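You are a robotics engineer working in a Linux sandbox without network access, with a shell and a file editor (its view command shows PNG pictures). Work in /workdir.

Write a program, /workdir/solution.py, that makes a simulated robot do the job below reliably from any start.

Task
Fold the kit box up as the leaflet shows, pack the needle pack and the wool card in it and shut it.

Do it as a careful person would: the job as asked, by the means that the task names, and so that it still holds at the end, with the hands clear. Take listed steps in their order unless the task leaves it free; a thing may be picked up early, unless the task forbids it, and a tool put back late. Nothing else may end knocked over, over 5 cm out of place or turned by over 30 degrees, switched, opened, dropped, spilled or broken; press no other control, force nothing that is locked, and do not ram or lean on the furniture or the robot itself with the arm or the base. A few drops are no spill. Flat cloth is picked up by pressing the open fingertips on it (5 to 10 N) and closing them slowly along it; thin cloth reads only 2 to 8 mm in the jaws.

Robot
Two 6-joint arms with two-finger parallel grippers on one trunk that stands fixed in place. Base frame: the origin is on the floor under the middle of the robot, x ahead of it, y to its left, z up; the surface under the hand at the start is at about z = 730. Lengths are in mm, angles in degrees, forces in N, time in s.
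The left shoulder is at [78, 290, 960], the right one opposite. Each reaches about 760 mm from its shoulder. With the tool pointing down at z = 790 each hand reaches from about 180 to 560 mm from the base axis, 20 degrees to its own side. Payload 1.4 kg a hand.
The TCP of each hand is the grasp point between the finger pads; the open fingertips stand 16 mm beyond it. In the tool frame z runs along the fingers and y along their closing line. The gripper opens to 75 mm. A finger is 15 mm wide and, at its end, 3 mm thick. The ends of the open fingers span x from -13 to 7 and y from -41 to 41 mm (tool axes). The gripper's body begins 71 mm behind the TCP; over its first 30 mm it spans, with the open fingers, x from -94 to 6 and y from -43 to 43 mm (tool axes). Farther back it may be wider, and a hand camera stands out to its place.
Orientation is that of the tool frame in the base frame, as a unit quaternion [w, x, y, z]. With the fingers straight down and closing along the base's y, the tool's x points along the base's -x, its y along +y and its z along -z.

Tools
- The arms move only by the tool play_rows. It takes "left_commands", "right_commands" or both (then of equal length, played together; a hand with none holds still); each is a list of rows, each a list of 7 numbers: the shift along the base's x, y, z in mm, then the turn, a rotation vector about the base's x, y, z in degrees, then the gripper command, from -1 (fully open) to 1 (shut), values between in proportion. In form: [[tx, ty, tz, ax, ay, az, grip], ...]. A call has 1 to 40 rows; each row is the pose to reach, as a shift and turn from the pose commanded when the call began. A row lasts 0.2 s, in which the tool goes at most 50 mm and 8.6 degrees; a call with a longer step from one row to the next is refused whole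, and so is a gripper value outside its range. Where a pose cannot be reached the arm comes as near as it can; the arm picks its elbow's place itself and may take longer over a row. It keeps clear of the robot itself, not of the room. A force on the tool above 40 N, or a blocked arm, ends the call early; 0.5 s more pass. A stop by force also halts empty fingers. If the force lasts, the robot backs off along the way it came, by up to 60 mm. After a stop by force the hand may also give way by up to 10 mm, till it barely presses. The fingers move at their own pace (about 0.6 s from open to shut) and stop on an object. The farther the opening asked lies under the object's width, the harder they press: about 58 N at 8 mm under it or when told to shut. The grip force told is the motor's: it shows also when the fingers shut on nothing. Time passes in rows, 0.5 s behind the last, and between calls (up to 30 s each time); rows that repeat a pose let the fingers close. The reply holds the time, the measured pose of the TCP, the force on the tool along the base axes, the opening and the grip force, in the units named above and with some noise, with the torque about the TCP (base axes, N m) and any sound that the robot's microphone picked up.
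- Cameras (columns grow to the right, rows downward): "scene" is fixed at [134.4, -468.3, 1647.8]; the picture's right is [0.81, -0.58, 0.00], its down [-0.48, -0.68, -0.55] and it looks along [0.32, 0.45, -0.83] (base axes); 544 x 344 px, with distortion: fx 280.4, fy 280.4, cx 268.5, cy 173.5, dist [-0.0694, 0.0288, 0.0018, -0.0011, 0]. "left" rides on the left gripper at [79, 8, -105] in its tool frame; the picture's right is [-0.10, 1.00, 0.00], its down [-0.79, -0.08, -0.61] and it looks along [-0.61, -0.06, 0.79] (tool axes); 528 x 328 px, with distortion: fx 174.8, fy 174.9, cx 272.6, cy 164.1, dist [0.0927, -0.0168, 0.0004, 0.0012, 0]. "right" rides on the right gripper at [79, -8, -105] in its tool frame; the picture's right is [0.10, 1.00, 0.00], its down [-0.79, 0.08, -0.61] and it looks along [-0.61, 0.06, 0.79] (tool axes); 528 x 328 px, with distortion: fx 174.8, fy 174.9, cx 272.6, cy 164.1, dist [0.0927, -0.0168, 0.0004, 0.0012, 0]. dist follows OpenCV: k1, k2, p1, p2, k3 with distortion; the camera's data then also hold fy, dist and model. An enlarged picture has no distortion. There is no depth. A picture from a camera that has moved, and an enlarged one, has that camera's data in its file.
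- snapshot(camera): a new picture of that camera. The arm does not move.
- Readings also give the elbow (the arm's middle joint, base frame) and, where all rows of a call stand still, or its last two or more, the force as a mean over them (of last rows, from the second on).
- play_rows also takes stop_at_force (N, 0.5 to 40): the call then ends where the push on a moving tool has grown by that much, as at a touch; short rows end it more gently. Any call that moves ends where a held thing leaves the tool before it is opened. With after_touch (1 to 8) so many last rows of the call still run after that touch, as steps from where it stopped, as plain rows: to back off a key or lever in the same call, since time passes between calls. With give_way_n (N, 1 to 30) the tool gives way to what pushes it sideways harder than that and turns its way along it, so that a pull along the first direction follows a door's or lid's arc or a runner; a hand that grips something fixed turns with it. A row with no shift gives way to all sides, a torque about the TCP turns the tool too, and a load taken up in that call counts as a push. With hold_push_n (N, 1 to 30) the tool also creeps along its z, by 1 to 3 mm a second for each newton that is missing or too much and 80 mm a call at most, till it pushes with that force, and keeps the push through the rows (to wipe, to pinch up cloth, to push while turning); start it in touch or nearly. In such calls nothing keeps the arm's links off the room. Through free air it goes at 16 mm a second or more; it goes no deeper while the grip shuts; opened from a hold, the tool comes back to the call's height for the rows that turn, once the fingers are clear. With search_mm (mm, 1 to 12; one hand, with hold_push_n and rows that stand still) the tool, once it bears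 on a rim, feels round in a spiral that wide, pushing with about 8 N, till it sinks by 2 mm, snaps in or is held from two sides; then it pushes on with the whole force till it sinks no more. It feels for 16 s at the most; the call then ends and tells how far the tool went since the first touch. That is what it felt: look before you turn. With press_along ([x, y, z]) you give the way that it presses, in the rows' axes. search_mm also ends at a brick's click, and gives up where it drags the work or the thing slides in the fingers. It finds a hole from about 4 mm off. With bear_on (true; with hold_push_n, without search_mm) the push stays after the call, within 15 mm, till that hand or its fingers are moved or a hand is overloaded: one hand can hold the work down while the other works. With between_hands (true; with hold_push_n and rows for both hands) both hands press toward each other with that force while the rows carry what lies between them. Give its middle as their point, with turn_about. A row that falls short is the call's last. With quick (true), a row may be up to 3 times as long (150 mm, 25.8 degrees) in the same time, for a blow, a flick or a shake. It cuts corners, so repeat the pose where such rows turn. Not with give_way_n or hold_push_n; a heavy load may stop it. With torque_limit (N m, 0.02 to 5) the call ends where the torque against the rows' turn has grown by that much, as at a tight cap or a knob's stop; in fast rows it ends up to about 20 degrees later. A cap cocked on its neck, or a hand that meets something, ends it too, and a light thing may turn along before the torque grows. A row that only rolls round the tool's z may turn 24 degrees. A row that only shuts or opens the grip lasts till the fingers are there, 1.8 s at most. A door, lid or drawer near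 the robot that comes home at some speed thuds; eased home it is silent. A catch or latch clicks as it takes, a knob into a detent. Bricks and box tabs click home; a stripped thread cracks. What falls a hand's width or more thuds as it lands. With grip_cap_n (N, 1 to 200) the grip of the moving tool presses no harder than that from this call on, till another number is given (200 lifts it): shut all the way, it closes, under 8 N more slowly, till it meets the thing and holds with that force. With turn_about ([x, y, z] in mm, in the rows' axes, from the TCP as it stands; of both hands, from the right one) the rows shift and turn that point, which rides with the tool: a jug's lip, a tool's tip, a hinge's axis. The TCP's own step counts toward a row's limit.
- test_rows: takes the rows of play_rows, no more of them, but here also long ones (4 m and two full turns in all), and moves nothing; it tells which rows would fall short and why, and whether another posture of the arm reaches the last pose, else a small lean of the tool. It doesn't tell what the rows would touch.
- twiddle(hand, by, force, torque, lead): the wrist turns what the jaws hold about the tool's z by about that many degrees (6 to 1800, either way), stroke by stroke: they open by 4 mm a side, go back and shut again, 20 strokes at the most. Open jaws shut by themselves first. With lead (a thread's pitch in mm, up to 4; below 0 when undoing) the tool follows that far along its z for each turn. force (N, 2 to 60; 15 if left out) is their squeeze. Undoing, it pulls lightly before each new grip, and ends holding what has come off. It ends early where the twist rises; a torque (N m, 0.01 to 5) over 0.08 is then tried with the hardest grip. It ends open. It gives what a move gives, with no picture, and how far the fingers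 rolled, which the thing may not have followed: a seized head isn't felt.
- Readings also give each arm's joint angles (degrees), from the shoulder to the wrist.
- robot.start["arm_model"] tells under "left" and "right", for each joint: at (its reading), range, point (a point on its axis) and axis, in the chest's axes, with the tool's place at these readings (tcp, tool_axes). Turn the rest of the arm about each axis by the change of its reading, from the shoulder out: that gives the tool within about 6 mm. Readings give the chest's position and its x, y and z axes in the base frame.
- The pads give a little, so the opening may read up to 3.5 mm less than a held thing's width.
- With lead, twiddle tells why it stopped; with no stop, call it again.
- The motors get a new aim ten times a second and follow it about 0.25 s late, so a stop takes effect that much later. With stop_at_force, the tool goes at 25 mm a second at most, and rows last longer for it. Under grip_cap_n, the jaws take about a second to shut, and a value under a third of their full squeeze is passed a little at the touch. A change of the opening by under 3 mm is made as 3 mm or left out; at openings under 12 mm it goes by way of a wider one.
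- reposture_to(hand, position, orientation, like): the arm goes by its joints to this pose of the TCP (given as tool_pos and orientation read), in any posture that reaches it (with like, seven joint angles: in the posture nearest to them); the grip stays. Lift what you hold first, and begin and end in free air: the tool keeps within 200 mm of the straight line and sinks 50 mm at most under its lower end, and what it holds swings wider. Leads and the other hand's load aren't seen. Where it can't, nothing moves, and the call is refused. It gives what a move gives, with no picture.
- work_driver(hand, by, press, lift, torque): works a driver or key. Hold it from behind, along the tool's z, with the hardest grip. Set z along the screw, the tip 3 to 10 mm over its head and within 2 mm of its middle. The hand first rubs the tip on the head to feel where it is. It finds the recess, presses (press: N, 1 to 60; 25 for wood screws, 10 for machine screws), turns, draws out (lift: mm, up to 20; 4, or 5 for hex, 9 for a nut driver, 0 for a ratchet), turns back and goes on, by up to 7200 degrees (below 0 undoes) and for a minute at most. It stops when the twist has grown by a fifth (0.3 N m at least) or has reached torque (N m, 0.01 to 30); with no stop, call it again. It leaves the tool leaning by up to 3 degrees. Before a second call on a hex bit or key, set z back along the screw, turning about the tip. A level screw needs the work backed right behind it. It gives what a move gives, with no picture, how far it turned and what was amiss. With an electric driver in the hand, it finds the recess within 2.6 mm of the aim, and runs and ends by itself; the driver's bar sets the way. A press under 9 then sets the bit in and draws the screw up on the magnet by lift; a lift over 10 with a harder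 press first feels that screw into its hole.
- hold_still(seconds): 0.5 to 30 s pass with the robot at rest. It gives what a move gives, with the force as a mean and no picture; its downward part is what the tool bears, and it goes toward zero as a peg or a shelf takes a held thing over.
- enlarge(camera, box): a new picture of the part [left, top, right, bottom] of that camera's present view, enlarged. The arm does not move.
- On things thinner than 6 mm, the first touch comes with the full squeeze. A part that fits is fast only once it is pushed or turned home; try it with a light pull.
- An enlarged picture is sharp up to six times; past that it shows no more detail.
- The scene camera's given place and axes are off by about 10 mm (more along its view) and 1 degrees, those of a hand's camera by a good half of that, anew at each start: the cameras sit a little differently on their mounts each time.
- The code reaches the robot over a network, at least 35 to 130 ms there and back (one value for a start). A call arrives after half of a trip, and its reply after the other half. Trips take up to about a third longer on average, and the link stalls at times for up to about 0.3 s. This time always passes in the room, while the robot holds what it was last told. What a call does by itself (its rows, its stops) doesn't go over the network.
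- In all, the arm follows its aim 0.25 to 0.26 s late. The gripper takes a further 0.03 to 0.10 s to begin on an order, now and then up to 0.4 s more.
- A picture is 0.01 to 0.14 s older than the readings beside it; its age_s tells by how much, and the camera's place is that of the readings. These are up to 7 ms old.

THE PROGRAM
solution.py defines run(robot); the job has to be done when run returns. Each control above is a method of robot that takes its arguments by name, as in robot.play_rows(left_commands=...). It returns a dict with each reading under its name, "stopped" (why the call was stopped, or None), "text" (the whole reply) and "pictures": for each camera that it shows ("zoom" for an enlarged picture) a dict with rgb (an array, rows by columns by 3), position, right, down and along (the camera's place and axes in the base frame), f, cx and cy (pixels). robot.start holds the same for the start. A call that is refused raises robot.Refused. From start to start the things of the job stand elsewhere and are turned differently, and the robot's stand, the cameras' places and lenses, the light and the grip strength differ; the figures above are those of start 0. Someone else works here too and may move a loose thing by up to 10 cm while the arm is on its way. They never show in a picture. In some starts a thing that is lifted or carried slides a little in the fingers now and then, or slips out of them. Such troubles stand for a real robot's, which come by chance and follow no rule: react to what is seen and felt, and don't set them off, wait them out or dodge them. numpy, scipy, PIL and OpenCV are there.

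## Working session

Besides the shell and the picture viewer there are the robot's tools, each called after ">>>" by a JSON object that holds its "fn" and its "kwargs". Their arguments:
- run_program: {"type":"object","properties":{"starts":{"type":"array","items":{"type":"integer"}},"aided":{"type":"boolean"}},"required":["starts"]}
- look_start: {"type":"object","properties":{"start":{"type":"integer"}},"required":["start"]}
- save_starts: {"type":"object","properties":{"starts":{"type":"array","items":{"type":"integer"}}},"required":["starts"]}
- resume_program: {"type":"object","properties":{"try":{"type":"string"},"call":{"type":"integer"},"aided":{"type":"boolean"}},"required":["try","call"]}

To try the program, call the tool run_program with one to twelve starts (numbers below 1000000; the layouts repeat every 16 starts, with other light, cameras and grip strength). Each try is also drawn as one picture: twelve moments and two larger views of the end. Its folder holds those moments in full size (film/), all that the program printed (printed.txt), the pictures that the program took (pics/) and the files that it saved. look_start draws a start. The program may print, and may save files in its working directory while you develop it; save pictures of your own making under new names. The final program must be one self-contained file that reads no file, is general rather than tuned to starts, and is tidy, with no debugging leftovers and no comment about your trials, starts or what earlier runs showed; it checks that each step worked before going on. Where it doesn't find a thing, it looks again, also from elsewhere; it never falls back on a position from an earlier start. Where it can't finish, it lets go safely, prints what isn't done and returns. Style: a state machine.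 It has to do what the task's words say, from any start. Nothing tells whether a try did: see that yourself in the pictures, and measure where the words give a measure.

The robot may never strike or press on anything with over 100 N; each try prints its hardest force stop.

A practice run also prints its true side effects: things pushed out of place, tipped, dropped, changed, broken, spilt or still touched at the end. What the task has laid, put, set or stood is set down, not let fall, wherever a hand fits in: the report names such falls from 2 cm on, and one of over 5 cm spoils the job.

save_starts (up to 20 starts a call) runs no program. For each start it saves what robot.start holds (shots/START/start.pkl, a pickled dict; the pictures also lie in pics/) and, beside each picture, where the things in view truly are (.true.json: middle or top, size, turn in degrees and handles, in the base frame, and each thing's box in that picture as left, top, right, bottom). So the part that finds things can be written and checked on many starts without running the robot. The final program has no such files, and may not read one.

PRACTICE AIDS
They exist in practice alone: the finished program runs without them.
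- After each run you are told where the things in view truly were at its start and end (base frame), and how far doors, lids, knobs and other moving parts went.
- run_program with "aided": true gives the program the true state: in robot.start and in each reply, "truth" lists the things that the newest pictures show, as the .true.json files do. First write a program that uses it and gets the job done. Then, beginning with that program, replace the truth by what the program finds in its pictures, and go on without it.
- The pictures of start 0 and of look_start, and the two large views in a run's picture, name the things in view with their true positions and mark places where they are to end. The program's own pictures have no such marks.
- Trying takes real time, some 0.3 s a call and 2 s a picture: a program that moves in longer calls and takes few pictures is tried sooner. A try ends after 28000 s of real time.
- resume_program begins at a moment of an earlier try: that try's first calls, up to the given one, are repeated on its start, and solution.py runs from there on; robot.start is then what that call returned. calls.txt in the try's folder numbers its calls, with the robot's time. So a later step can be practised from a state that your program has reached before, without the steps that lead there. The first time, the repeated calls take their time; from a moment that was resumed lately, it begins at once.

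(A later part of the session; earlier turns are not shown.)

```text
truly, at the start (base frame, mm): kit box middle [504.0, -41.0, 731.0], turned 141.0 degrees; needle pack middle [508.0, -380.0, 740.0], turned -32.0 degrees; kit box inside top [503.0, -42.0, 733.0], turned 141.0 degrees; wool card middle [542.0, 315.0, 739.0], turned 175.0 degrees; kit box lid middle [380.0, -196.0, 731.0], turned to 0.0 degrees (shut 90.0, open 0.0); kit box right lid wing middle [298.0, -135.0, 731.0], turned to 0.0 degrees (shut 90.0, open 0.0); kit box lid flap middle [322.0, -268.0, 731.0], turned to 0.0 degrees (shut 90.0, open 0.0); kit box back wall middle [440.0, -121.0, 731.0], turned to 0.0 degrees (shut 90.0, open 0.0); kit box right back ear middle [353.0, -50.0, 731.0], turned to 0.0 degrees (shut 90.0, open 0.0); kit box left lid wing middle [457.0, -262.0, 731.0], turned to 0.0 degrees (shut 90.0, open 0.0); kit box left back ear middle [528.0, -190.0, 731.0], turned to 0.0 degrees (shut 90.0, open 0.0); kit box right side middle [417.0, 29.0, 731.0], turned to -0.0 degrees (shut 90.0, open 0.0); kit box right front ear middle [481.0, 109.0, 731.0], turned to -0.0 degrees (shut 90.0, open 0.0); kit box left side middle [592.0, -111.0, 731.0], turned to 0.0 degrees (shut 90.0, open 0.0); kit box front wall middle [568.0, 39.0, 731.0], turned to -0.0 degrees (shut 90.0, open 0.0); kit box wall top middle [586.0, 61.0, 731.0], turned to -0.0 degrees (shut 90.0, open 0.0)
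truly, at the end (base frame, mm): kit box middle [504.0, -41.0, 731.0], turned 141.0 degrees; needle pack middle [509.0, -386.0, 740.0], turned -33.0 degrees; kit box inside top [503.0, -42.0, 733.0], turned 141.0 degrees; wool card middle [542.0, 312.0, 739.0], turned 174.0 degrees; kit box right front ear middle [481.0, 109.0, 731.0], turned to -0.0 degrees (shut 90.0, open 0.0); kit box inner wall middle [604.0, 84.0, 731.0], turned to 0.0 degrees (shut 90.0, open 0.0); kit box wall top middle [586.0, 61.0, 731.0], turned to -0.0 degrees (shut 90.0, open 0.0); kit box front wall middle [568.0, 39.0, 731.0], turned to -0.0 degrees (shut 90.0, open 0.0); kit box right side middle [417.0, 29.0, 731.0], turned to -0.0 degrees (shut 90.0, open 0.0); kit box lid flap middle [322.0, -268.0, 731.0], turned to 0.0 degrees (shut 90.0, open 0.0); kit box left front ear middle [656.0, -31.0, 731.0], turned to -0.0 degrees (shut 90.0, open 0.0); kit box left lid wing middle [457.0, -262.0, 731.0], turned to 0.0 degrees (shut 90.0, open 0.0); kit box lid middle [380.0, -196.0, 731.0], turned to 0.0 degrees (shut 90.0, open 0.0); kit box right back ear middle [353.0, -50.0, 731.0], turned to 0.0 degrees (shut 90.0, open 0.0); kit box left side middle [592.0, -111.0, 731.0], turned to 0.0 degrees (shut 90.0, open 0.0); box leaflet middle [828.0, -18.0, 863.0], turned -79.0 degrees
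truly, parts that move: kit box lid turns from 90 (shut) to 0 (open) degrees: 0 at the start, 0 to 0 on the way, 0 at the end; kit box right lid wing turns from 90 (shut) to 0 (open) degrees: 0 at the start, 0 to 0 on the way, 0 at the end; kit box lid flap turns from 90 (shut) to 0 (open) degrees: 0 at the start, 0 to 0 on the way, 0 at the end; kit box back wall turns from 90 (shut) to 0 (open) degrees: 0 at the start, 0 to 0 on the way, 0 at the end; kit box right back ear turns from 90 (shut) to 0 (open) degrees: 0 at the start, 0 to 0 on the way, 0 at the end; kit box left lid wing turns from 90 (shut) to 0 (open) degrees: 0 at the start, 0 to 0 on the way, 0 at the end; kit box left back ear turns from 90 (shut) to 0 (open) degrees: 0 at the start, 0 to 0 on the way, 0 at the end; kit box right side turns from 90 (shut) to 0 (open) degrees: -0 at the start, -0 to -0 on the way, -0 at the end

start 36: the program ran to its end; ended at 291 s after 129 calls; force stops 0; side effects: none; picture: runs/087_start36/film.png
truly, at the start (base frame, mm): kit box middle [415.0, 18.0, 731.0], turned 20.0 degrees; needle pack middle [502.0, -238.0, 740.0], turned 60.0 degrees; kit box inside top [415.0, 19.0, 733.0], turned 20.0 degrees; wool card middle [431.0, 401.0, 739.0], turned 16.0 degrees; kit box left lid wing middle [249.0, 172.0, 731.0], turned to 0.0 degrees (shut 90.0, open 0.0); kit box lid middle [346.0, 204.0, 731.0], turned to 0.0 degrees (shut 90.0, open 0.0); kit box left back ear middle [275.0, 74.0, 731.0], turned to 0.0 degrees (shut 90.0, open 0.0); kit box back wall middle [380.0, 113.0, 731.0], turned to -0.0 degrees (shut 90.0, open 0.0); kit box lid flap middle [313.0, 291.0, 731.0], turned to 0.0 degrees (shut 90.0, open 0.0);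 kit box right lid wing middle [440.0, 243.0, 731.0], turned to 0.0 degrees (shut 90.0, open 0.0); kit box left side middle [310.0, -22.0, 731.0], turned to -0.0 degrees (shut 90.0, open 0.0); kit box right back ear middle [485.0, 152.0, 731.0], turned to 0.0 degrees (shut 90.0, open 0.0); kit box right side middle [520.0, 57.0, 731.0], turned to -0.0 degrees (shut 90.0, open 0.0); thread reel middle [527.0, -540.0, 751.0], turned -90.0 degrees; kit box left front ear middle [346.0, -118.0, 731.0], turned to -0.0 degrees (shut 90.0, open 0.0); kit box front wall middle [451.0, -78.0, 731.0], turned to -0.0 degrees (shut 90.0, open 0.0)
truly, at the end (base frame, mm): kit box middle [415.0, 18.0, 731.0], turned 20.0 degrees; needle pack middle [503.0, -241.0, 740.0], turned 60.0 degrees; kit box inside top [415.0, 19.0, 733.0], turned 20.0 degrees; wool card middle [433.0, 399.0, 739.0], turned 16.0 degrees; kit box right lid wing middle [440.0, 243.0, 731.0], turned to 0.0 degrees (shut 90.0, open 0.0); kit box lid flap middle [313.0, 291.0, 731.0], turned to 0.0 degrees (shut 90.0, open 0.0); kit box lid middle [346.0, 204.0, 731.0], turned to 0.0 degrees (shut 90.0, open 0.0); kit box right back ear middle [485.0, 152.0, 731.0], turned to 0.0 degrees (shut 90.0, open 0.0); kit box back wall middle [380.0, 113.0, 731.0], turned to -0.0 degrees (shut 90.0, open 0.0); kit box left lid wing middle [249.0, 172.0, 731.0], turned to 0.0 degrees (shut 90.0, open 0.0); kit box right side middle [520.0, 57.0, 731.0], turned to -0.0 degrees (shut 90.0, open 0.0); kit box left back ear middle [275.0, 74.0, 731.0], turned to 0.0 degrees (shut 90.0, open 0.0); kit box left side middle [310.0, -22.0, 731.0], turned to -0.0 degrees (shut 90.0, open 0.0); yellow t-shirt middle [415.0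, -810.0, 732.0], its own corners (two of the hem, then the upper outer ends) [[233.0, -945.0, 732.0], [233.0, -676.0, 735.0], [503.0, -601.0, 733.0], [503.0, -1019.0, 733.0]], the middle of its top edge [576.0, -810.0, 732.0], 100% lying open; kit box right front ear middle [556.0, -39.0, 731.0], turned to -0.0 degrees (shut 90.0, open 0.0); kit box left front ear middle [346.0, -118.0, 731.0], turned to -0.0 degrees (shut 90.0, open 0.0)
truly, parts that move: kit box left lid wing turns from 90 (shut) to 0 (open) degrees: 0 at the start, 0 to 0 on the way, 0 at the end; kit box lid turns from 90 (shut) to 0 (open) degrees: 0 at the start, 0 to 0 on the way, 0 at the end; kit box left back ear turns from 90 (shut) to 0 (open) degrees: 0 at the start, 0 to 0 on the way, 0 at the end; kit box back wall turns from 90 (shut) to 0 (open) degrees: -0 at the start, -0 to -0 on the way, -0 at the end; kit box lid flap turns from 90 (shut) to 0 (open) degrees: 0 at the start, 0 to 0 on the way, 0 at the end; kit box right lid wing turns from 90 (shut) to 0 (open) degrees: 0 at the start, 0 to 0 on the way, 0 at the end; kit box left side turns from 90 (shut) to 0 (open) degrees: -0 at the start, -0 to -0 on the way, -0 at the end; kit box right back ear turns from 90 (shut) to 0 (open) degrees: 0 at the start, 0 to 0 on the way, 0 at the end

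start 37: the program ran to its end; ended at 287 s after 128 calls; force stops 0; side effects: none; picture: runs/087_start37/film.png
truly, at the start (base frame, mm): kit box middle [406.0, 194.0, 731.0], turned 174.0 degrees; needle pack middle [484.0, -218.0, 740.0], turned 29.0 degrees; kit box inside top [406.0, 193.0, 733.0], turned 174.0 degrees; wool card middle [430.0, 486.0, 739.0], turned 71.0 degrees; thread reel middle [527.0, -440.0, 751.0], turned -90.0 degrees; yellow t-shirt middle [415.0, -710.0, 732.0], its own corners (two of the hem, then the upper outer ends) [[233.0, -845.0, 732.0], [233.0, -576.0, 735.0], [503.0, -501.0, 733.0], [503.0, -919.0, 733.0]], the middle of its top edge [576.0, -710.0, 732.0], 100% lying open; kit box right front ear middle [306.0, 308.0, 731.0], turned to -0.0 degrees (shut 90.0, open 0.0); kit box lid flap middle [376.0, -96.0, 731.0], turned to 0.0 degrees (shut 90.0, open 0.0); kit box inner wall middle [423.0, 353.0, 731.0], turned to -0.0 degrees (shut 90.0, open 0.0); kit box wall top middle [420.0, 325.0, 731.0], turned to -0.0 degrees (shut 90.0, open 0.0); kit box front wall middle [417.0, 296.0, 731.0], turned to -0.0 degrees (shut 90.0, open 0.0); kit box right side middle [295.0, 206.0, 731.0], turned to -0.0 degrees (shut 90.0, open 0.0)
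truly, at the end (base frame, mm): kit box middle [406.0, 194.0, 731.0], turned 174.0 degrees; needle pack middle [485.0, -218.0, 740.0], turned 29.0 degrees; kit box inside top [406.0, 193.0, 733.0], turned 174.0 degrees; wool card middle [429.0, 489.0, 739.0], turned 71.0 degrees; kit box inner wall middle [423.0, 353.0, 731.0], turned to -0.0 degrees (shut 90.0, open 0.0); kit box wall top middle [420.0, 325.0, 731.0], turned to -0.0 degrees (shut 90.0, open 0.0); kit box front wall middle [417.0, 296.0, 731.0], turned to -0.0 degrees (shut 90.0, open 0.0); kit box left front ear middle [529.0, 285.0, 731.0], turned to -0.0 degrees (shut 90.0, open 0.0); kit box right front ear middle [306.0, 308.0, 731.0], turned to -0.0 degrees (shut 90.0, open 0.0); kit box left side middle [518.0, 183.0, 731.0], turned to -0.0 degrees (shut 90.0, open 0.0); kit box right side middle [295.0, 206.0, 731.0], turned to -0.0 degrees (shut 90.0, open 0.0); thread reel middle [527.0, -440.0, 751.0], turned -90.0 degrees; yellow t-shirt middle [415.0, -710.0, 732.0], its own corners (two of the hem, then the upper outer ends) [[233.0, -845.0, 732.0], [233.0, -576.0, 735.0], [503.0, -501.0, 733.0], [503.0, -919.0, 733.0]], the middle of its top edge [576.0, -710.0, 732.0], 100% lying open; kit box back wall middle [396.0, 93.0, 731.0], turned to -0.0 degrees (shut 90.0, open 0.0); kit box left back ear middle [507.0, 81.0, 731.0], turned to 0.0 degrees (shut 90.0, open 0.0)
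truly, parts that move: kit box right front ear turns from 90 (shut) to 0 (open) degrees: -0 at the start, -0 to -0 on the way, -0 at the end; kit box lid flap turns from 90 (shut) to 0 (open) degrees: 0 at the start, 0 to 0 on the way, 0 at the end; kit box inner wall turns from 90 (shut) to 0 (open) degrees: -0 at the start, -0 to -0 on the way, -0 at the end; kit box wall top turns from 90 (shut) to 0 (open) degrees: -0 at the start, -0 to -0 on the way, -0 at the end; kit box front wall turns from 90 (shut) to 0 (open) degrees: -0 at the start, -0 to -0 on the way, -0 at the end; kit box right side turns from 90 (shut) to 0 (open) degrees: -0 at the start, -0 to -0 on the way, -0 at the end; kit box right back ear turns from 90 (shut) to 0 (open) degrees: 0 at the start, 0 to 0 on the way, 0 at the end; kit box back wall turns from 90 (shut) to 0 (open) degrees: -0 at the start, -0 to -0 on the way, -0 at the end

start 38: the program ran to its end; ended at 280 s after 119 calls; force stops 0; side effects: none; picture: runs/087_start38/film.png
truly, at the start (base frame, mm): kit box middle [375.0, 128.0, 731.0], turned -3.0 degrees; needle pack middle [472.0, -206.0, 740.0], turned -117.0 degrees; kit box inside top [375.0, 130.0, 733.0], turned -3.0 degrees; wool card middle [490.0, 497.0, 739.0], turned -166.0 degrees; thread reel middle [527.0, -440.0, 751.0], turned -90.0 degrees; kit box lid flap middle [389.0, 420.0, 731.0], turned to 0.0 degrees (shut 90.0, open 0.0); kit box left lid wing middle [283.0, 335.0, 731.0], turned to 0.0 degrees (shut 90.0, open 0.0); yellow t-shirt middle [415.0, -710.0, 732.0], its own corners (two of the hem, then the upper outer ends) [[233.0, -845.0, 732.0], [233.0, -576.0, 735.0], [503.0, -501.0, 733.0], [503.0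, -919.0, 733.0]], the middle of its top edge [576.0, -710.0, 732.0], 100% lying open; kit box lid middle [384.0, 327.0, 731.0], turned to 0.0 degrees (shut 90.0, open 0.0); kit box left back ear middle [268.0, 235.0, 731.0], turned to 0.0 degrees (shut 90.0, open 0.0); kit box right lid wing middle [486.0, 326.0, 731.0], turned to 0.0 degrees (shut 90.0, open 0.0); kit box back wall middle [380.0, 230.0, 731.0], turned to -0.0 degrees (shut 90.0, open 0.0)
truly, at the end (base frame, mm): kit box middle [375.0, 128.0, 731.0], turned -3.0 degrees; needle pack middle [469.0, -208.0, 740.0], turned -117.0 degrees; kit box inside top [375.0, 130.0, 733.0], turned -3.0 degrees; wool card middle [486.0, 504.0, 739.0], turned -165.0 degrees; kit box lid flap middle [389.0, 420.0, 731.0], turned to 0.0 degrees (shut 90.0, open 0.0); kit box right lid wing middle [486.0, 326.0, 731.0], turned to 0.0 degrees (shut 90.0, open 0.0); kit box lid middle [384.0, 327.0, 731.0], turned to 0.0 degrees (shut 90.0, open 0.0); kit box left lid wing middle [283.0, 335.0, 731.0], turned to 0.0 degrees (shut 90.0, open 0.0); kit box back wall middle [380.0, 230.0, 731.0], turned to -0.0 degrees (shut 90.0, open 0.0); thread reel middle [527.0, -440.0, 751.0], turned -90.0 degrees; yellow t-shirt middle [415.0, -710.0, 732.0], its own corners (two of the hem, then the upper outer ends) [[233.0, -845.0, 732.0], [233.0, -576.0, 735.0], [503.0, -501.0, 733.0], [503.0, -919.0, 733.0]], the middle of its top edge [576.0, -710.0, 732.0], 100% lying open; kit box left back ear middle [268.0, 235.0, 731.0], turned to 0.0 degrees (shut 90.0, open 0.0); box leaflet middle [699.0, 185.0, 863.0], turned -76.0 degrees; kit box right side middle [487.0, 123.0, 731.0], turned to -0.0 degrees (shut 90.0, open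 0.0)
truly, parts that move: kit box lid flap turns from 90 (shut) to 0 (open) degrees: 0 at the start, 0 to 0 on the way, 0 at the end; kit box left lid wing turns from 90 (shut) to 0 (open) degrees: 0 at the start, 0 to 0 on the way, 0 at the end; kit box lid turns from 90 (shut) to 0 (open) degrees: 0 at the start, 0 to 0 on the way, 0 at the end; kit box left back ear turns from 90 (shut) to 0 (open) degrees: 0 at the start, 0 to 0 on the way, 0 at the end; kit box right lid wing turns from 90 (shut) to 0 (open) degrees: 0 at the start, 0 to 0 on the way, 0 at the end; kit box back wall turns from 90 (shut) to 0 (open) degrees: -0 at the start, -0 to -0 on the way, -0 at the end; kit box left side turns from 90 (shut) to 0 (open) degrees: -0 at the start, -0 to -0 on the way, -0 at the end; kit box left front ear turns from 90 (shut) to 0 (open) degrees: -0 at the start, -0 to -0 on the way, -0 at the end

start 39: the program ran to its end; ended at 277 s after 128 calls; force stops 0; side effects: none; picture: runs/087_start39/film.png
truly, at the start (base frame, mm): kit box middle [437.0, -26.0, 731.0], turned -3.0 degrees; needle pack middle [560.0, -330.0, 740.0], turned 102.0 degrees; kit box inside top [438.0, -24.0, 733.0], turned -3.0 degrees; wool card middle [488.0, 358.0, 739.0], turned -7.0 degrees; kit box left back ear middle [331.0, 82.0, 731.0], turned to 0.0 degrees (shut 90.0, open 0.0); kit box left lid wing middle [347.0, 182.0, 731.0], turned to 0.0 degrees (shut 90.0, open 0.0); kit box back wall middle [443.0, 76.0, 731.0], turned to -0.0 degrees (shut 90.0, open 0.0); kit box lid middle [448.0, 173.0, 731.0], turned to 0.0 degrees (shut 90.0, open 0.0); kit box left side middle [325.0, -20.0, 731.0], turned to -0.0 degrees (shut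 90.0, open 0.0); thread reel middle [577.0, -590.0, 751.0], turned -90.0 degrees; kit box lid flap middle [454.0, 265.0, 731.0], turned to 0.0 degrees (shut 90.0, open 0.0); kit box right lid wing middle [550.0, 171.0, 731.0], turned to 0.0 degrees (shut 90.0, open 0.0); kit box left front ear middle [320.0, -122.0, 731.0], turned to -0.0 degrees (shut 90.0, open 0.0); kit box right back ear middle [555.0, 70.0, 731.0], turned to 0.0 degrees (shut 90.0, open 0.0); kit box front wall middle [432.0, -128.0, 731.0], turned to -0.0 degrees (shut 90.0, open 0.0); kit box right side middle [549.0, -32.0, 731.0], turned to -0.0 degrees (shut 90.0, open 0.0)
truly, at the end (base frame, mm): kit box middle [437.0, -26.0, 731.0], turned -3.0 degrees; needle pack middle [562.0, -336.0, 740.0], turned 102.0 degrees; kit box inside top [438.0, -24.0, 733.0], turned -3.0 degrees; wool card middle [493.0, 370.0, 739.0], turned -7.0 degrees; kit box lid flap middle [454.0, 265.0, 731.0], turned to 0.0 degrees (shut 90.0, open 0.0); kit box lid middle [448.0, 173.0, 731.0], turned to 0.0 degrees (shut 90.0, open 0.0); kit box right lid wing middle [550.0, 171.0, 731.0], turned to 0.0 degrees (shut 90.0, open 0.0); kit box left lid wing middle [347.0, 182.0, 731.0], turned to 0.0 degrees (shut 90.0, open 0.0); kit box back wall middle [443.0, 76.0, 731.0], turned to -0.0 degrees (shut 90.0, open 0.0); kit box right back ear middle [555.0, 70.0, 731.0], turned to 0.0 degrees (shut 90.0, open 0.0); kit box left back ear middle [331.0, 82.0, 731.0], turned to 0.0 degrees (shut 90.0, open 0.0); kit box right side middle [549.0, -32.0, 731.0], turned to -0.0 degrees (shut 90.0, open 0.0); thread reel middle [577.0, -590.0, 751.0], turned -90.0 degrees; kit box left side middle [325.0, -20.0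, 731.0], turned to -0.0 degrees (shut 90.0, open 0.0); kit box inner wall middle [429.0, -185.0, 731.0], turned to -0.0 degrees (shut 90.0, open 0.0); box leaflet middle [736.0, -7.0, 863.0], turned -79.0 degrees
truly, parts that move: kit box left back ear turns from 90 (shut) to 0 (open) degrees: 0 at the start, 0 to 0 on the way, 0 at the end; kit box left lid wing turns from 90 (shut) to 0 (open) degrees: 0 at the start, 0 to 0 on the way, 0 at the end; kit box back wall turns from 90 (shut) to 0 (open) degrees: -0 at the start, -0 to -0 on the way, -0 at the end; kit box lid turns from 90 (shut) to 0 (open) degrees: 0 at the start, 0 to 0 on the way, 0 at the end; kit box left side turns from 90 (shut) to 0 (open) degrees: -0 at the start, -0 to -0 on the way, -0 at the end; kit box lid flap turns from 90 (shut) to 0 (open) degrees: 0 at the start, 0 to 0 on the way, 0 at the end; kit box right lid wing turns from 90 (shut) to 0 (open) degrees: 0 at the start, 0 to 0 on the way, 0 at the end; kit box left front ear turns from 90 (shut) to 0 (open) degrees: -0 at the start, -0 to -0 on the way, -0 at the end

start 40: the program ran to its end; ended at 461 s after 181 calls; force stops 0; side effects: none; picture: runs/087_start40/film.png
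truly, at the start (base frame, mm): kit box middle [512.0, 70.0, 731.0], turned -173.0 degrees; needle pack middle [659.0, -326.0, 740.0], turned 150.0 degrees; kit box inside top [512.0, 68.0, 733.0], turned -173.0 degrees; wool card middle [578.0, 352.0, 739.0], turned -74.0 degrees; kit box right lid wing middle [434.0, -143.0, 731.0], turned to 0.0 degrees (shut 90.0, open 0.0); kit box lid flap middle [545.0, -220.0, 731.0], turned to 0.0 degrees (shut 90.0, open 0.0)
truly, at the end (base frame, mm): kit box middle [512.0, 70.0, 731.0], turned -173.0 degrees; needle pack middle [723.0, -266.0, 740.0], turned 156.0 degrees; kit box inside top [512.0, 68.0, 733.0], turned -173.0 degrees; wool card middle [578.0, 352.0, 739.0], turned -74.0 degrees; kit box right front ear middle [388.0, 159.0, 731.0], turned to -0.0 degrees (shut 90.0, open 0.0); kit box inner wall middle [493.0, 228.0, 731.0], turned to -0.0 degrees (shut 90.0, open 0.0); kit box wall top middle [496.0, 200.0, 731.0], turned to -0.0 degrees (shut 90.0, open 0.0); kit box right lid wing middle [434.0, -143.0, 731.0], turned to 0.0 degrees (shut 90.0, open 0.0)
truly, parts that move: kit box right lid wing turns from 90 (shut) to 0 (open) degrees: 0 at the start, 0 to 0 on the way, 0 at the end; kit box lid flap turns from 90 (shut) to 0 (open) degrees: 0 at the start, 0 to 0 on the way, 0 at the end; kit box right front ear turns from 90 (shut) to 0 (open) degrees: -0 at the start, -0 to -0 on the way, -0 at the end; kit box right side turns from 90 (shut) to 0 (open) degrees: -0 at the start, -0 to -0 on the way, -0 at the end; kit box wall top turns from 90 (shut) to 0 (open) degrees: -0 at the start, -0 to -0 on the way, -0 at the end; kit box front wall turns from 90 (shut) to 0 (open) degrees: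 -0 at the start, -0 to -0 on the way, -0 at the end; kit box inner wall turns from 90 (shut) to 0 (open) degrees: -0 at the start, -0 to -0 on the way, -0 at the end; kit box right back ear turns from 90 (shut) to 0 (open) degrees: 0 at the start, 0 to 0 on the way, 0 at the end
While making room for the blank: no way was found to x.
While making room for the blank: no way was found to x.
While making room for the blank: no way was found to x.
While making room for the blank: no way was found to x.
While making room for the blank: no way was found to x.
While making room for the blank: no way was found to x.
While making room for the blank: no way was found to x.
While making room for the blank: no way was found to x.
Not done: making room for the blank, folding the sides up, folding the ears in, folding the front wall up, folding the wall top over, locking the inner wall, folding the wings and the flap of the lid, folding the back wall up, packing the box, shutting the lid

start 41: the program ran to its end; ended at 268 s after 127 calls; force stops 0; side effects: none; picture: runs/087_start41/film.png
truly, at the start (base frame, mm): kit box middle [368.0, 71.0, 731.0], turned 35.0 degrees; needle pack middle [400.0, -234.0, 740.0], turned -7.0 degrees; kit box inside top [367.0, 72.0, 733.0], turned 35.0 degrees; wool card middle [466.0, 472.0, 739.0], turned 154.0 degrees; kit box left side middle [276.0, 6.0, 731.0], turned to -0.0 degrees (shut 90.0, open 0.0); kit box right lid wing middle [334.0, 295.0, 731.0], turned to 0.0 degrees (shut 90.0, open 0.0); kit box lid middle [253.0, 234.0, 731.0], turned to 0.0 degrees (shut 90.0, open 0.0); kit box left front ear middle [335.0, -78.0, 731.0], turned to -0.0 degrees (shut 90.0, open 0.0); kit box back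 wall middle [309.0, 154.0, 731.0], turned to 0.0 degrees (shut 90.0, open 0.0); kit box right back ear middle [401.0, 218.0, 731.0], turned to 0.0 degrees (shut 90.0, open 0.0); kit box lid flap middle [200.0, 309.0, 731.0], turned to 0.0 degrees (shut 90.0, open 0.0); kit box left back ear middle [217.0, 89.0, 731.0], turned to 0.0 degrees (shut 90.0, open 0.0); kit box left lid wing middle [168.0, 178.0, 731.0], turned to 0.0 degrees (shut 90.0, open 0.0); kit box front wall middle [427.0, -13.0, 731.0], turned to -0.0 degrees (shut 90.0, open 0.0); kit box wall top middle [443.0, -36.0, 731.0], turned to 0.0 degrees (shut 90.0, open 0.0); kit box right side middle [459.0, 135.0, 731.0], turned to 0.0 degrees (shut 90.0, open 0.0)
truly, at the end (base frame, mm): kit box middle [368.0, 71.0, 731.0], turned 35.0 degrees; needle pack middle [404.0, -238.0, 740.0], turned -8.0 degrees; kit box inside top [367.0, 72.0, 733.0], turned 35.0 degrees; wool card middle [462.0, 472.0, 739.0], turned 155.0 degrees; kit box right lid wing middle [334.0, 295.0, 731.0], turned to 0.0 degrees (shut 90.0, open 0.0); kit box right back ear middle [401.0, 218.0, 731.0], turned to 0.0 degrees (shut 90.0, open 0.0); thread reel middle [477.0, -490.0, 751.0], turned -90.0 degrees; kit box lid middle [253.0, 234.0, 731.0], turned to 0.0 degrees (shut 90.0, open 0.0); kit box lid flap middle [200.0, 309.0, 731.0], turned to 0.0 degrees (shut 90.0, open 0.0); kit box right side middle [459.0, 135.0, 731.0], turned to 0.0 degrees (shut 90.0, open 0.0); kit box back wall middle [309.0, 154.0, 731.0], turned to 0.0 degrees (shut 90.0, open 0.0); yellow t-shirt middle [365.0, -760.0, 732.0], its own corners (two of the hem, then the upper outer ends) [[183.0, -895.0, 732.0], [183.0, -626.0, 735.0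], [453.0, -551.0, 733.0], [453.0, -969.0, 733.0]], the middle of its top edge [526.0, -760.0, 732.0], 100% lying open; box leaflet middle [645.0, 92.0, 863.0], turned -92.0 degrees; kit box right front ear middle [518.0, 52.0, 731.0], turned to -0.0 degrees (shut 90.0, open 0.0); kit box left lid wing middle [168.0, 178.0, 731.0], turned to 0.0 degrees (shut 90.0, open 0.0); kit box left back ear middle [217.0, 89.0, 731.0], turned to 0.0 degrees (shut 90.0, open 0.0)
truly, parts that move: kit box left side turns from 90 (shut) to 0 (open) degrees: -0 at the start, -0 to -0 on the way, -0 at the end; kit box right lid wing turns from 90 (shut) to 0 (open) degrees: 0 at the start, 0 to 0 on the way, 0 at the end; kit box lid turns from 90 (shut) to 0 (open) degrees: 0 at the start, 0 to 0 on the way, 0 at the end; kit box left front ear turns from 90 (shut) to 0 (open) degrees: -0 at the start, -0 to -0 on the way, -0 at the end; kit box back wall turns from 90 (shut) to 0 (open) degrees: 0 at the start, 0 to 0 on the way, 0 at the end; kit box right back ear turns from 90 (shut) to 0 (open) degrees: 0 at the start, 0 to 0 on the way, 0 at the end; kit box lid flap turns from 90 (shut) to 0 (open) degrees: 0 at the start, 0 to 0 on the way, 0 at the end; kit box left back ear turns from 90 (shut) to 0 (open) degrees: 0 at the start, 0 to 0 on the way, 0 at the end

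start 42: the program ran to its end; ended at 280 s after 130 calls; force stops 0; side effects: none; picture: runs/087_start42/film.png
truly, at the start (base frame, mm): kit box middle [463.0, -15.0, 731.0], turned -11.0 degrees; needle pack middle [587.0, -294.0, 740.0], turned -75.0 degrees; kit box inside top [463.0, -14.0, 733.0], turned -11.0 degrees; wool card middle [600.0, 351.0, 739.0], turned -35.0 degrees; kit box lid flap middle [521.0, 271.0, 731.0], turned to 0.0 degrees (shut 90.0, open 0.0); kit box left lid wing middle [404.0, 203.0, 731.0], turned to 0.0 degrees (shut 90.0, open 0.0); kit box inner wall middle [431.0, -172.0, 731.0], turned to -0.0 degrees (shut 90.0, open 0.0); kit box wall top middle [437.0, -144.0, 731.0], turned to -0.0 degrees (shut 90.0, open 0.0); thread reel middle [627.0, -590.0, 751.0], turned -90.0 degrees; kit box lid middle [502.0, 180.0, 731.0], turned to 0.0 degrees (shut 90.0, open 0.0)
truly, at the end (base frame, mm): kit box middle [463.0, -15.0, 731.0], turned -11.0 degrees; needle pack middle [583.0, -297.0, 740.0], turned -74.0 degrees; kit box inside top [463.0, -14.0, 733.0], turned -11.0 degrees; wool card middle [602.0, 362.0, 739.0], turned -33.0 degrees; kit box lid flap middle [521.0, 271.0, 731.0], turned to 0.0 degrees (shut 90.0, open 0.0); kit box lid middle [502.0, 180.0, 731.0], turned to 0.0 degrees (shut 90.0, open 0.0); kit box right lid wing middle [602.0, 163.0, 731.0], turned to 0.0 degrees (shut 90.0, open 0.0); kit box left lid wing middle [404.0, 203.0, 731.0], turned to 0.0 degrees (shut 90.0, open 0.0); kit box back wall middle [483.0, 85.0, 731.0], turned to -0.0 degrees (shut 90.0, open 0.0); kit box right back ear middle [593.0, 62.0, 731.0], turned to 0.0 degrees (shut 90.0, open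 0.0); kit box left back ear middle [373.0, 107.0, 731.0], turned to 0.0 degrees (shut 90.0, open 0.0); kit box right side middle [573.0, -38.0, 731.0], turned to -0.0 degrees (shut 90.0, open 0.0); kit box left side middle [353.0, 7.0, 731.0], turned to -0.0 degrees (shut 90.0, open 0.0); kit box inner wall middle [431.0, -172.0, 731.0], turned to -0.0 degrees (shut 90.0, open 0.0)
truly, parts that move: kit box lid flap turns from 90 (shut) to 0 (open) degrees: 0 at the start, 0 to 0 on the way, 0 at the end; kit box left lid wing turns from 90 (shut) to 0 (open) degrees: 0 at the start, 0 to 0 on the way, 0 at the end; kit box inner wall turns from 90 (shut) to 0 (open) degrees: -0 at the start, -0 to -0 on the way, -0 at the end; kit box wall top turns from 90 (shut) to 0 (open) degrees: -0 at the start, -0 to -0 on the way, -0 at the end; kit box lid turns from 90 (shut) to 0 (open) degrees: 0 at the start, 0 to 0 on the way, 0 at the end; kit box left back ear turns from 90 (shut) to 0 (open) degrees: 0 at the start, 0 to 0 on the way, 0 at the end; kit box left side turns from 90 (shut) to 0 (open) degrees: -0 at the start, -0 to -0 on the way, -0 at the end; kit box back wall turns from 90 (shut) to 0 (open) degrees: -0 at the start, -0 to -0 on the way, -0 at the end

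start 43: the program ran to its end; ended at 263 s after 128 calls; force stops 0; side effects: none; picture: runs/087_start43/film.png
truly, at the start (base frame, mm): kit box middle [416.0, -19.0, 731.0], turned 19.0 degrees; needle pack middle [476.0, -303.0, 740.0], turned 166.0 degrees; kit box inside top [415.0, -17.0, 733.0], turned 19.0 degrees; wool card middle [447.0, 360.0, 739.0], turned -44.0 degrees; kit box left front ear middle [344.0, -153.0, 731.0], turned to -0.0 degrees (shut 90.0, open 0.0); kit box lid middle [350.0, 169.0, 731.0], turned to 0.0 degrees (shut 90.0, open 0.0); kit box back wall middle [382.0, 77.0, 731.0], turned to -0.0 degrees (shut 90.0, open 0.0); kit box left lid wing middle [253.0, 138.0, 731.0], turned to 0.0 degrees (shut 90.0, open 0.0); kit box left back ear middle [276.0, 40.0, 731.0], turned to 0.0 degrees (shut 90.0, open 0.0); kit box front wall middle [450.0, -116.0, 731.0], turned to -0.0 degrees (shut 90.0, open 0.0); kit box wall top middle [459.0, -143.0, 731.0], turned to -0.0 degrees (shut 90.0, open 0.0); kit box inner wall middle [469.0, -170.0, 731.0], turned to -0.0 degrees (shut 90.0, open 0.0); kit box left side middle [310.0, -56.0, 731.0], turned to -0.0 degrees (shut 90.0, open 0.0); kit box lid flap middle [319.0, 256.0, 731.0], turned to 0.0 degrees (shut 90.0, open 0.0); kit box right lid wing middle [445.0, 206.0, 731.0], turned to 0.0 degrees (shut 90.0, open 0.0); kit box right back ear middle [488.0, 114.0, 731.0], turned to 0.0 degrees (shut 90.0, open 0.0)
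truly, at the end (base frame, mm): kit box middle [416.0, -19.0, 731.0], turned 19.0 degrees; needle pack middle [468.0, -304.0, 740.0], turned 166.0 degrees; kit box inside top [415.0, -17.0, 733.0], turned 19.0 degrees; wool card middle [442.0, 365.0, 739.0], turned -43.0 degrees; kit box right lid wing middle [445.0, 206.0, 731.0], turned to 0.0 degrees (shut 90.0, open 0.0); kit box lid flap middle [319.0, 256.0, 731.0], turned to 0.0 degrees (shut 90.0, open 0.0); kit box lid middle [350.0, 169.0, 731.0], turned to 0.0 degrees (shut 90.0, open 0.0); kit box right back ear middle [488.0, 114.0, 731.0], turned to 0.0 degrees (shut 90.0, open 0.0); kit box back wall middle [382.0, 77.0, 731.0], turned to -0.0 degrees (shut 90.0, open 0.0); kit box left lid wing middle [253.0, 138.0, 731.0], turned to 0.0 degrees (shut 90.0, open 0.0); kit box right side middle [522.0, 18.0, 731.0], turned to -0.0 degrees (shut 90.0, open 0.0); thread reel middle [527.0, -540.0, 751.0], turned -90.0 degrees; kit box left back ear middle [276.0, 40.0, 731.0], turned to 0.0 degrees (shut 90.0, open 0.0); kit box left front ear middle [344.0, -153.0, 731.0], turned to -0.0 degrees (shut 90.0, open 0.0); yellow t-shirt middle [415.0, -810.0, 732.0], its own corners (two of the hem, then the upper outer ends) [[233.0, -945.0, 732.0], [233.0, -676.0, 735.0], [503.0, -601.0, 733.0], [503.0, -1019.0, 733.0]], the middle of its top edge [576.0, -810.0, 732.0], 100% lying open; kit box left side middle [310.0, -56.0, 731.0], turned to -0.0 degrees (shut 90.0, open 0.0)
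truly, parts that move: kit box left front ear turns from 90 (shut) to 0 (open) degrees: -0 at the start, -0 to -0 on the way, -0 at the end; kit box lid turns from 90 (shut) to 0 (open) degrees: 0 at the start, 0 to 0 on the way, 0 at the end; kit box back wall turns from 90 (shut) to 0 (open) degrees: -0 at the start, -0 to -0 on the way, -0 at the end; kit box left lid wing turns from 90 (shut) to 0 (open) degrees: 0 at the start, 0 to 0 on the way, 0 at the end; kit box left back ear turns from 90 (shut) to 0 (open) degrees: 0 at the start, 0 to 0 on the way, 0 at the end; kit box front wall turns from 90 (shut) to 0 (open) degrees: -0 at the start, -0 to -0 on the way, -0 at the end; kit box wall top turns from 90 (shut) to 0 (open) degrees: -0 at the start, -0 to -0 on the way, -0 at the end; kit box inner wall turns from 90 (shut) to 0 (open) degrees: -0 at the start, -0 to -0 on the way, -0 at the end
```

```bash
cd /workdir && wc -l src/*.py && ls runs | tail -30 && cat go.sh mk.sh
```

```text
   193 src/a_geom.py
   233 src/b_arm.py
   173 src/c_box.py
   343 src/d_see.py
   116 src/dev.py
   179 src/e_move.py
   470 src/f_fold.py
   409 src/g_job.py
  2116 total
081_start8
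081_start9
082_start7
083_start7
084_start7
085_start17
085_start20
085_start22
085_start23
085_start24
085_start25
085_start26
085_start27
085_start28
085_start29
085_start30
085_start31
086_start7
087_start32
087_start33
087_start34
087_start35
087_start36
087_start37
087_start38
087_start39
087_start40
087_start41
087_start42
087_start43
#!/bin/bash
# go.sh [extra python line]: build the dev program
cd /workdir; cat src/[a-g]_*.py src/dev.py > solution.py; echo "$1" >> solution.py; python3 -m py_compile solution.py
#!/bin/bash
cd /workdir; ./go.sh; export OMP_NUM_THREADS=1 OPENBLAS_NUM_THREADS=1
echo "$@" | tr ' ' '\n' | xargs -P2 -I{} sh -c 'python3 mock.py {} > /tmp/o{} 2>&1'
for n in "$@"; do echo "--- $n $(tail -n 2 /tmp/o$n | tr '\n' ' ' | cut -c1-150) $(grep 'slide to\|shove' /tmp/mk$n/log.txt | sed 's/.*slide to //;s/array//' | tr -d '\n')"; grep "!!\|TROUBLE" /tmp/mk$n/log.txt | cut -c1-170 | awk '!s[$0]++' | head -${MAXL:-8}; done
```

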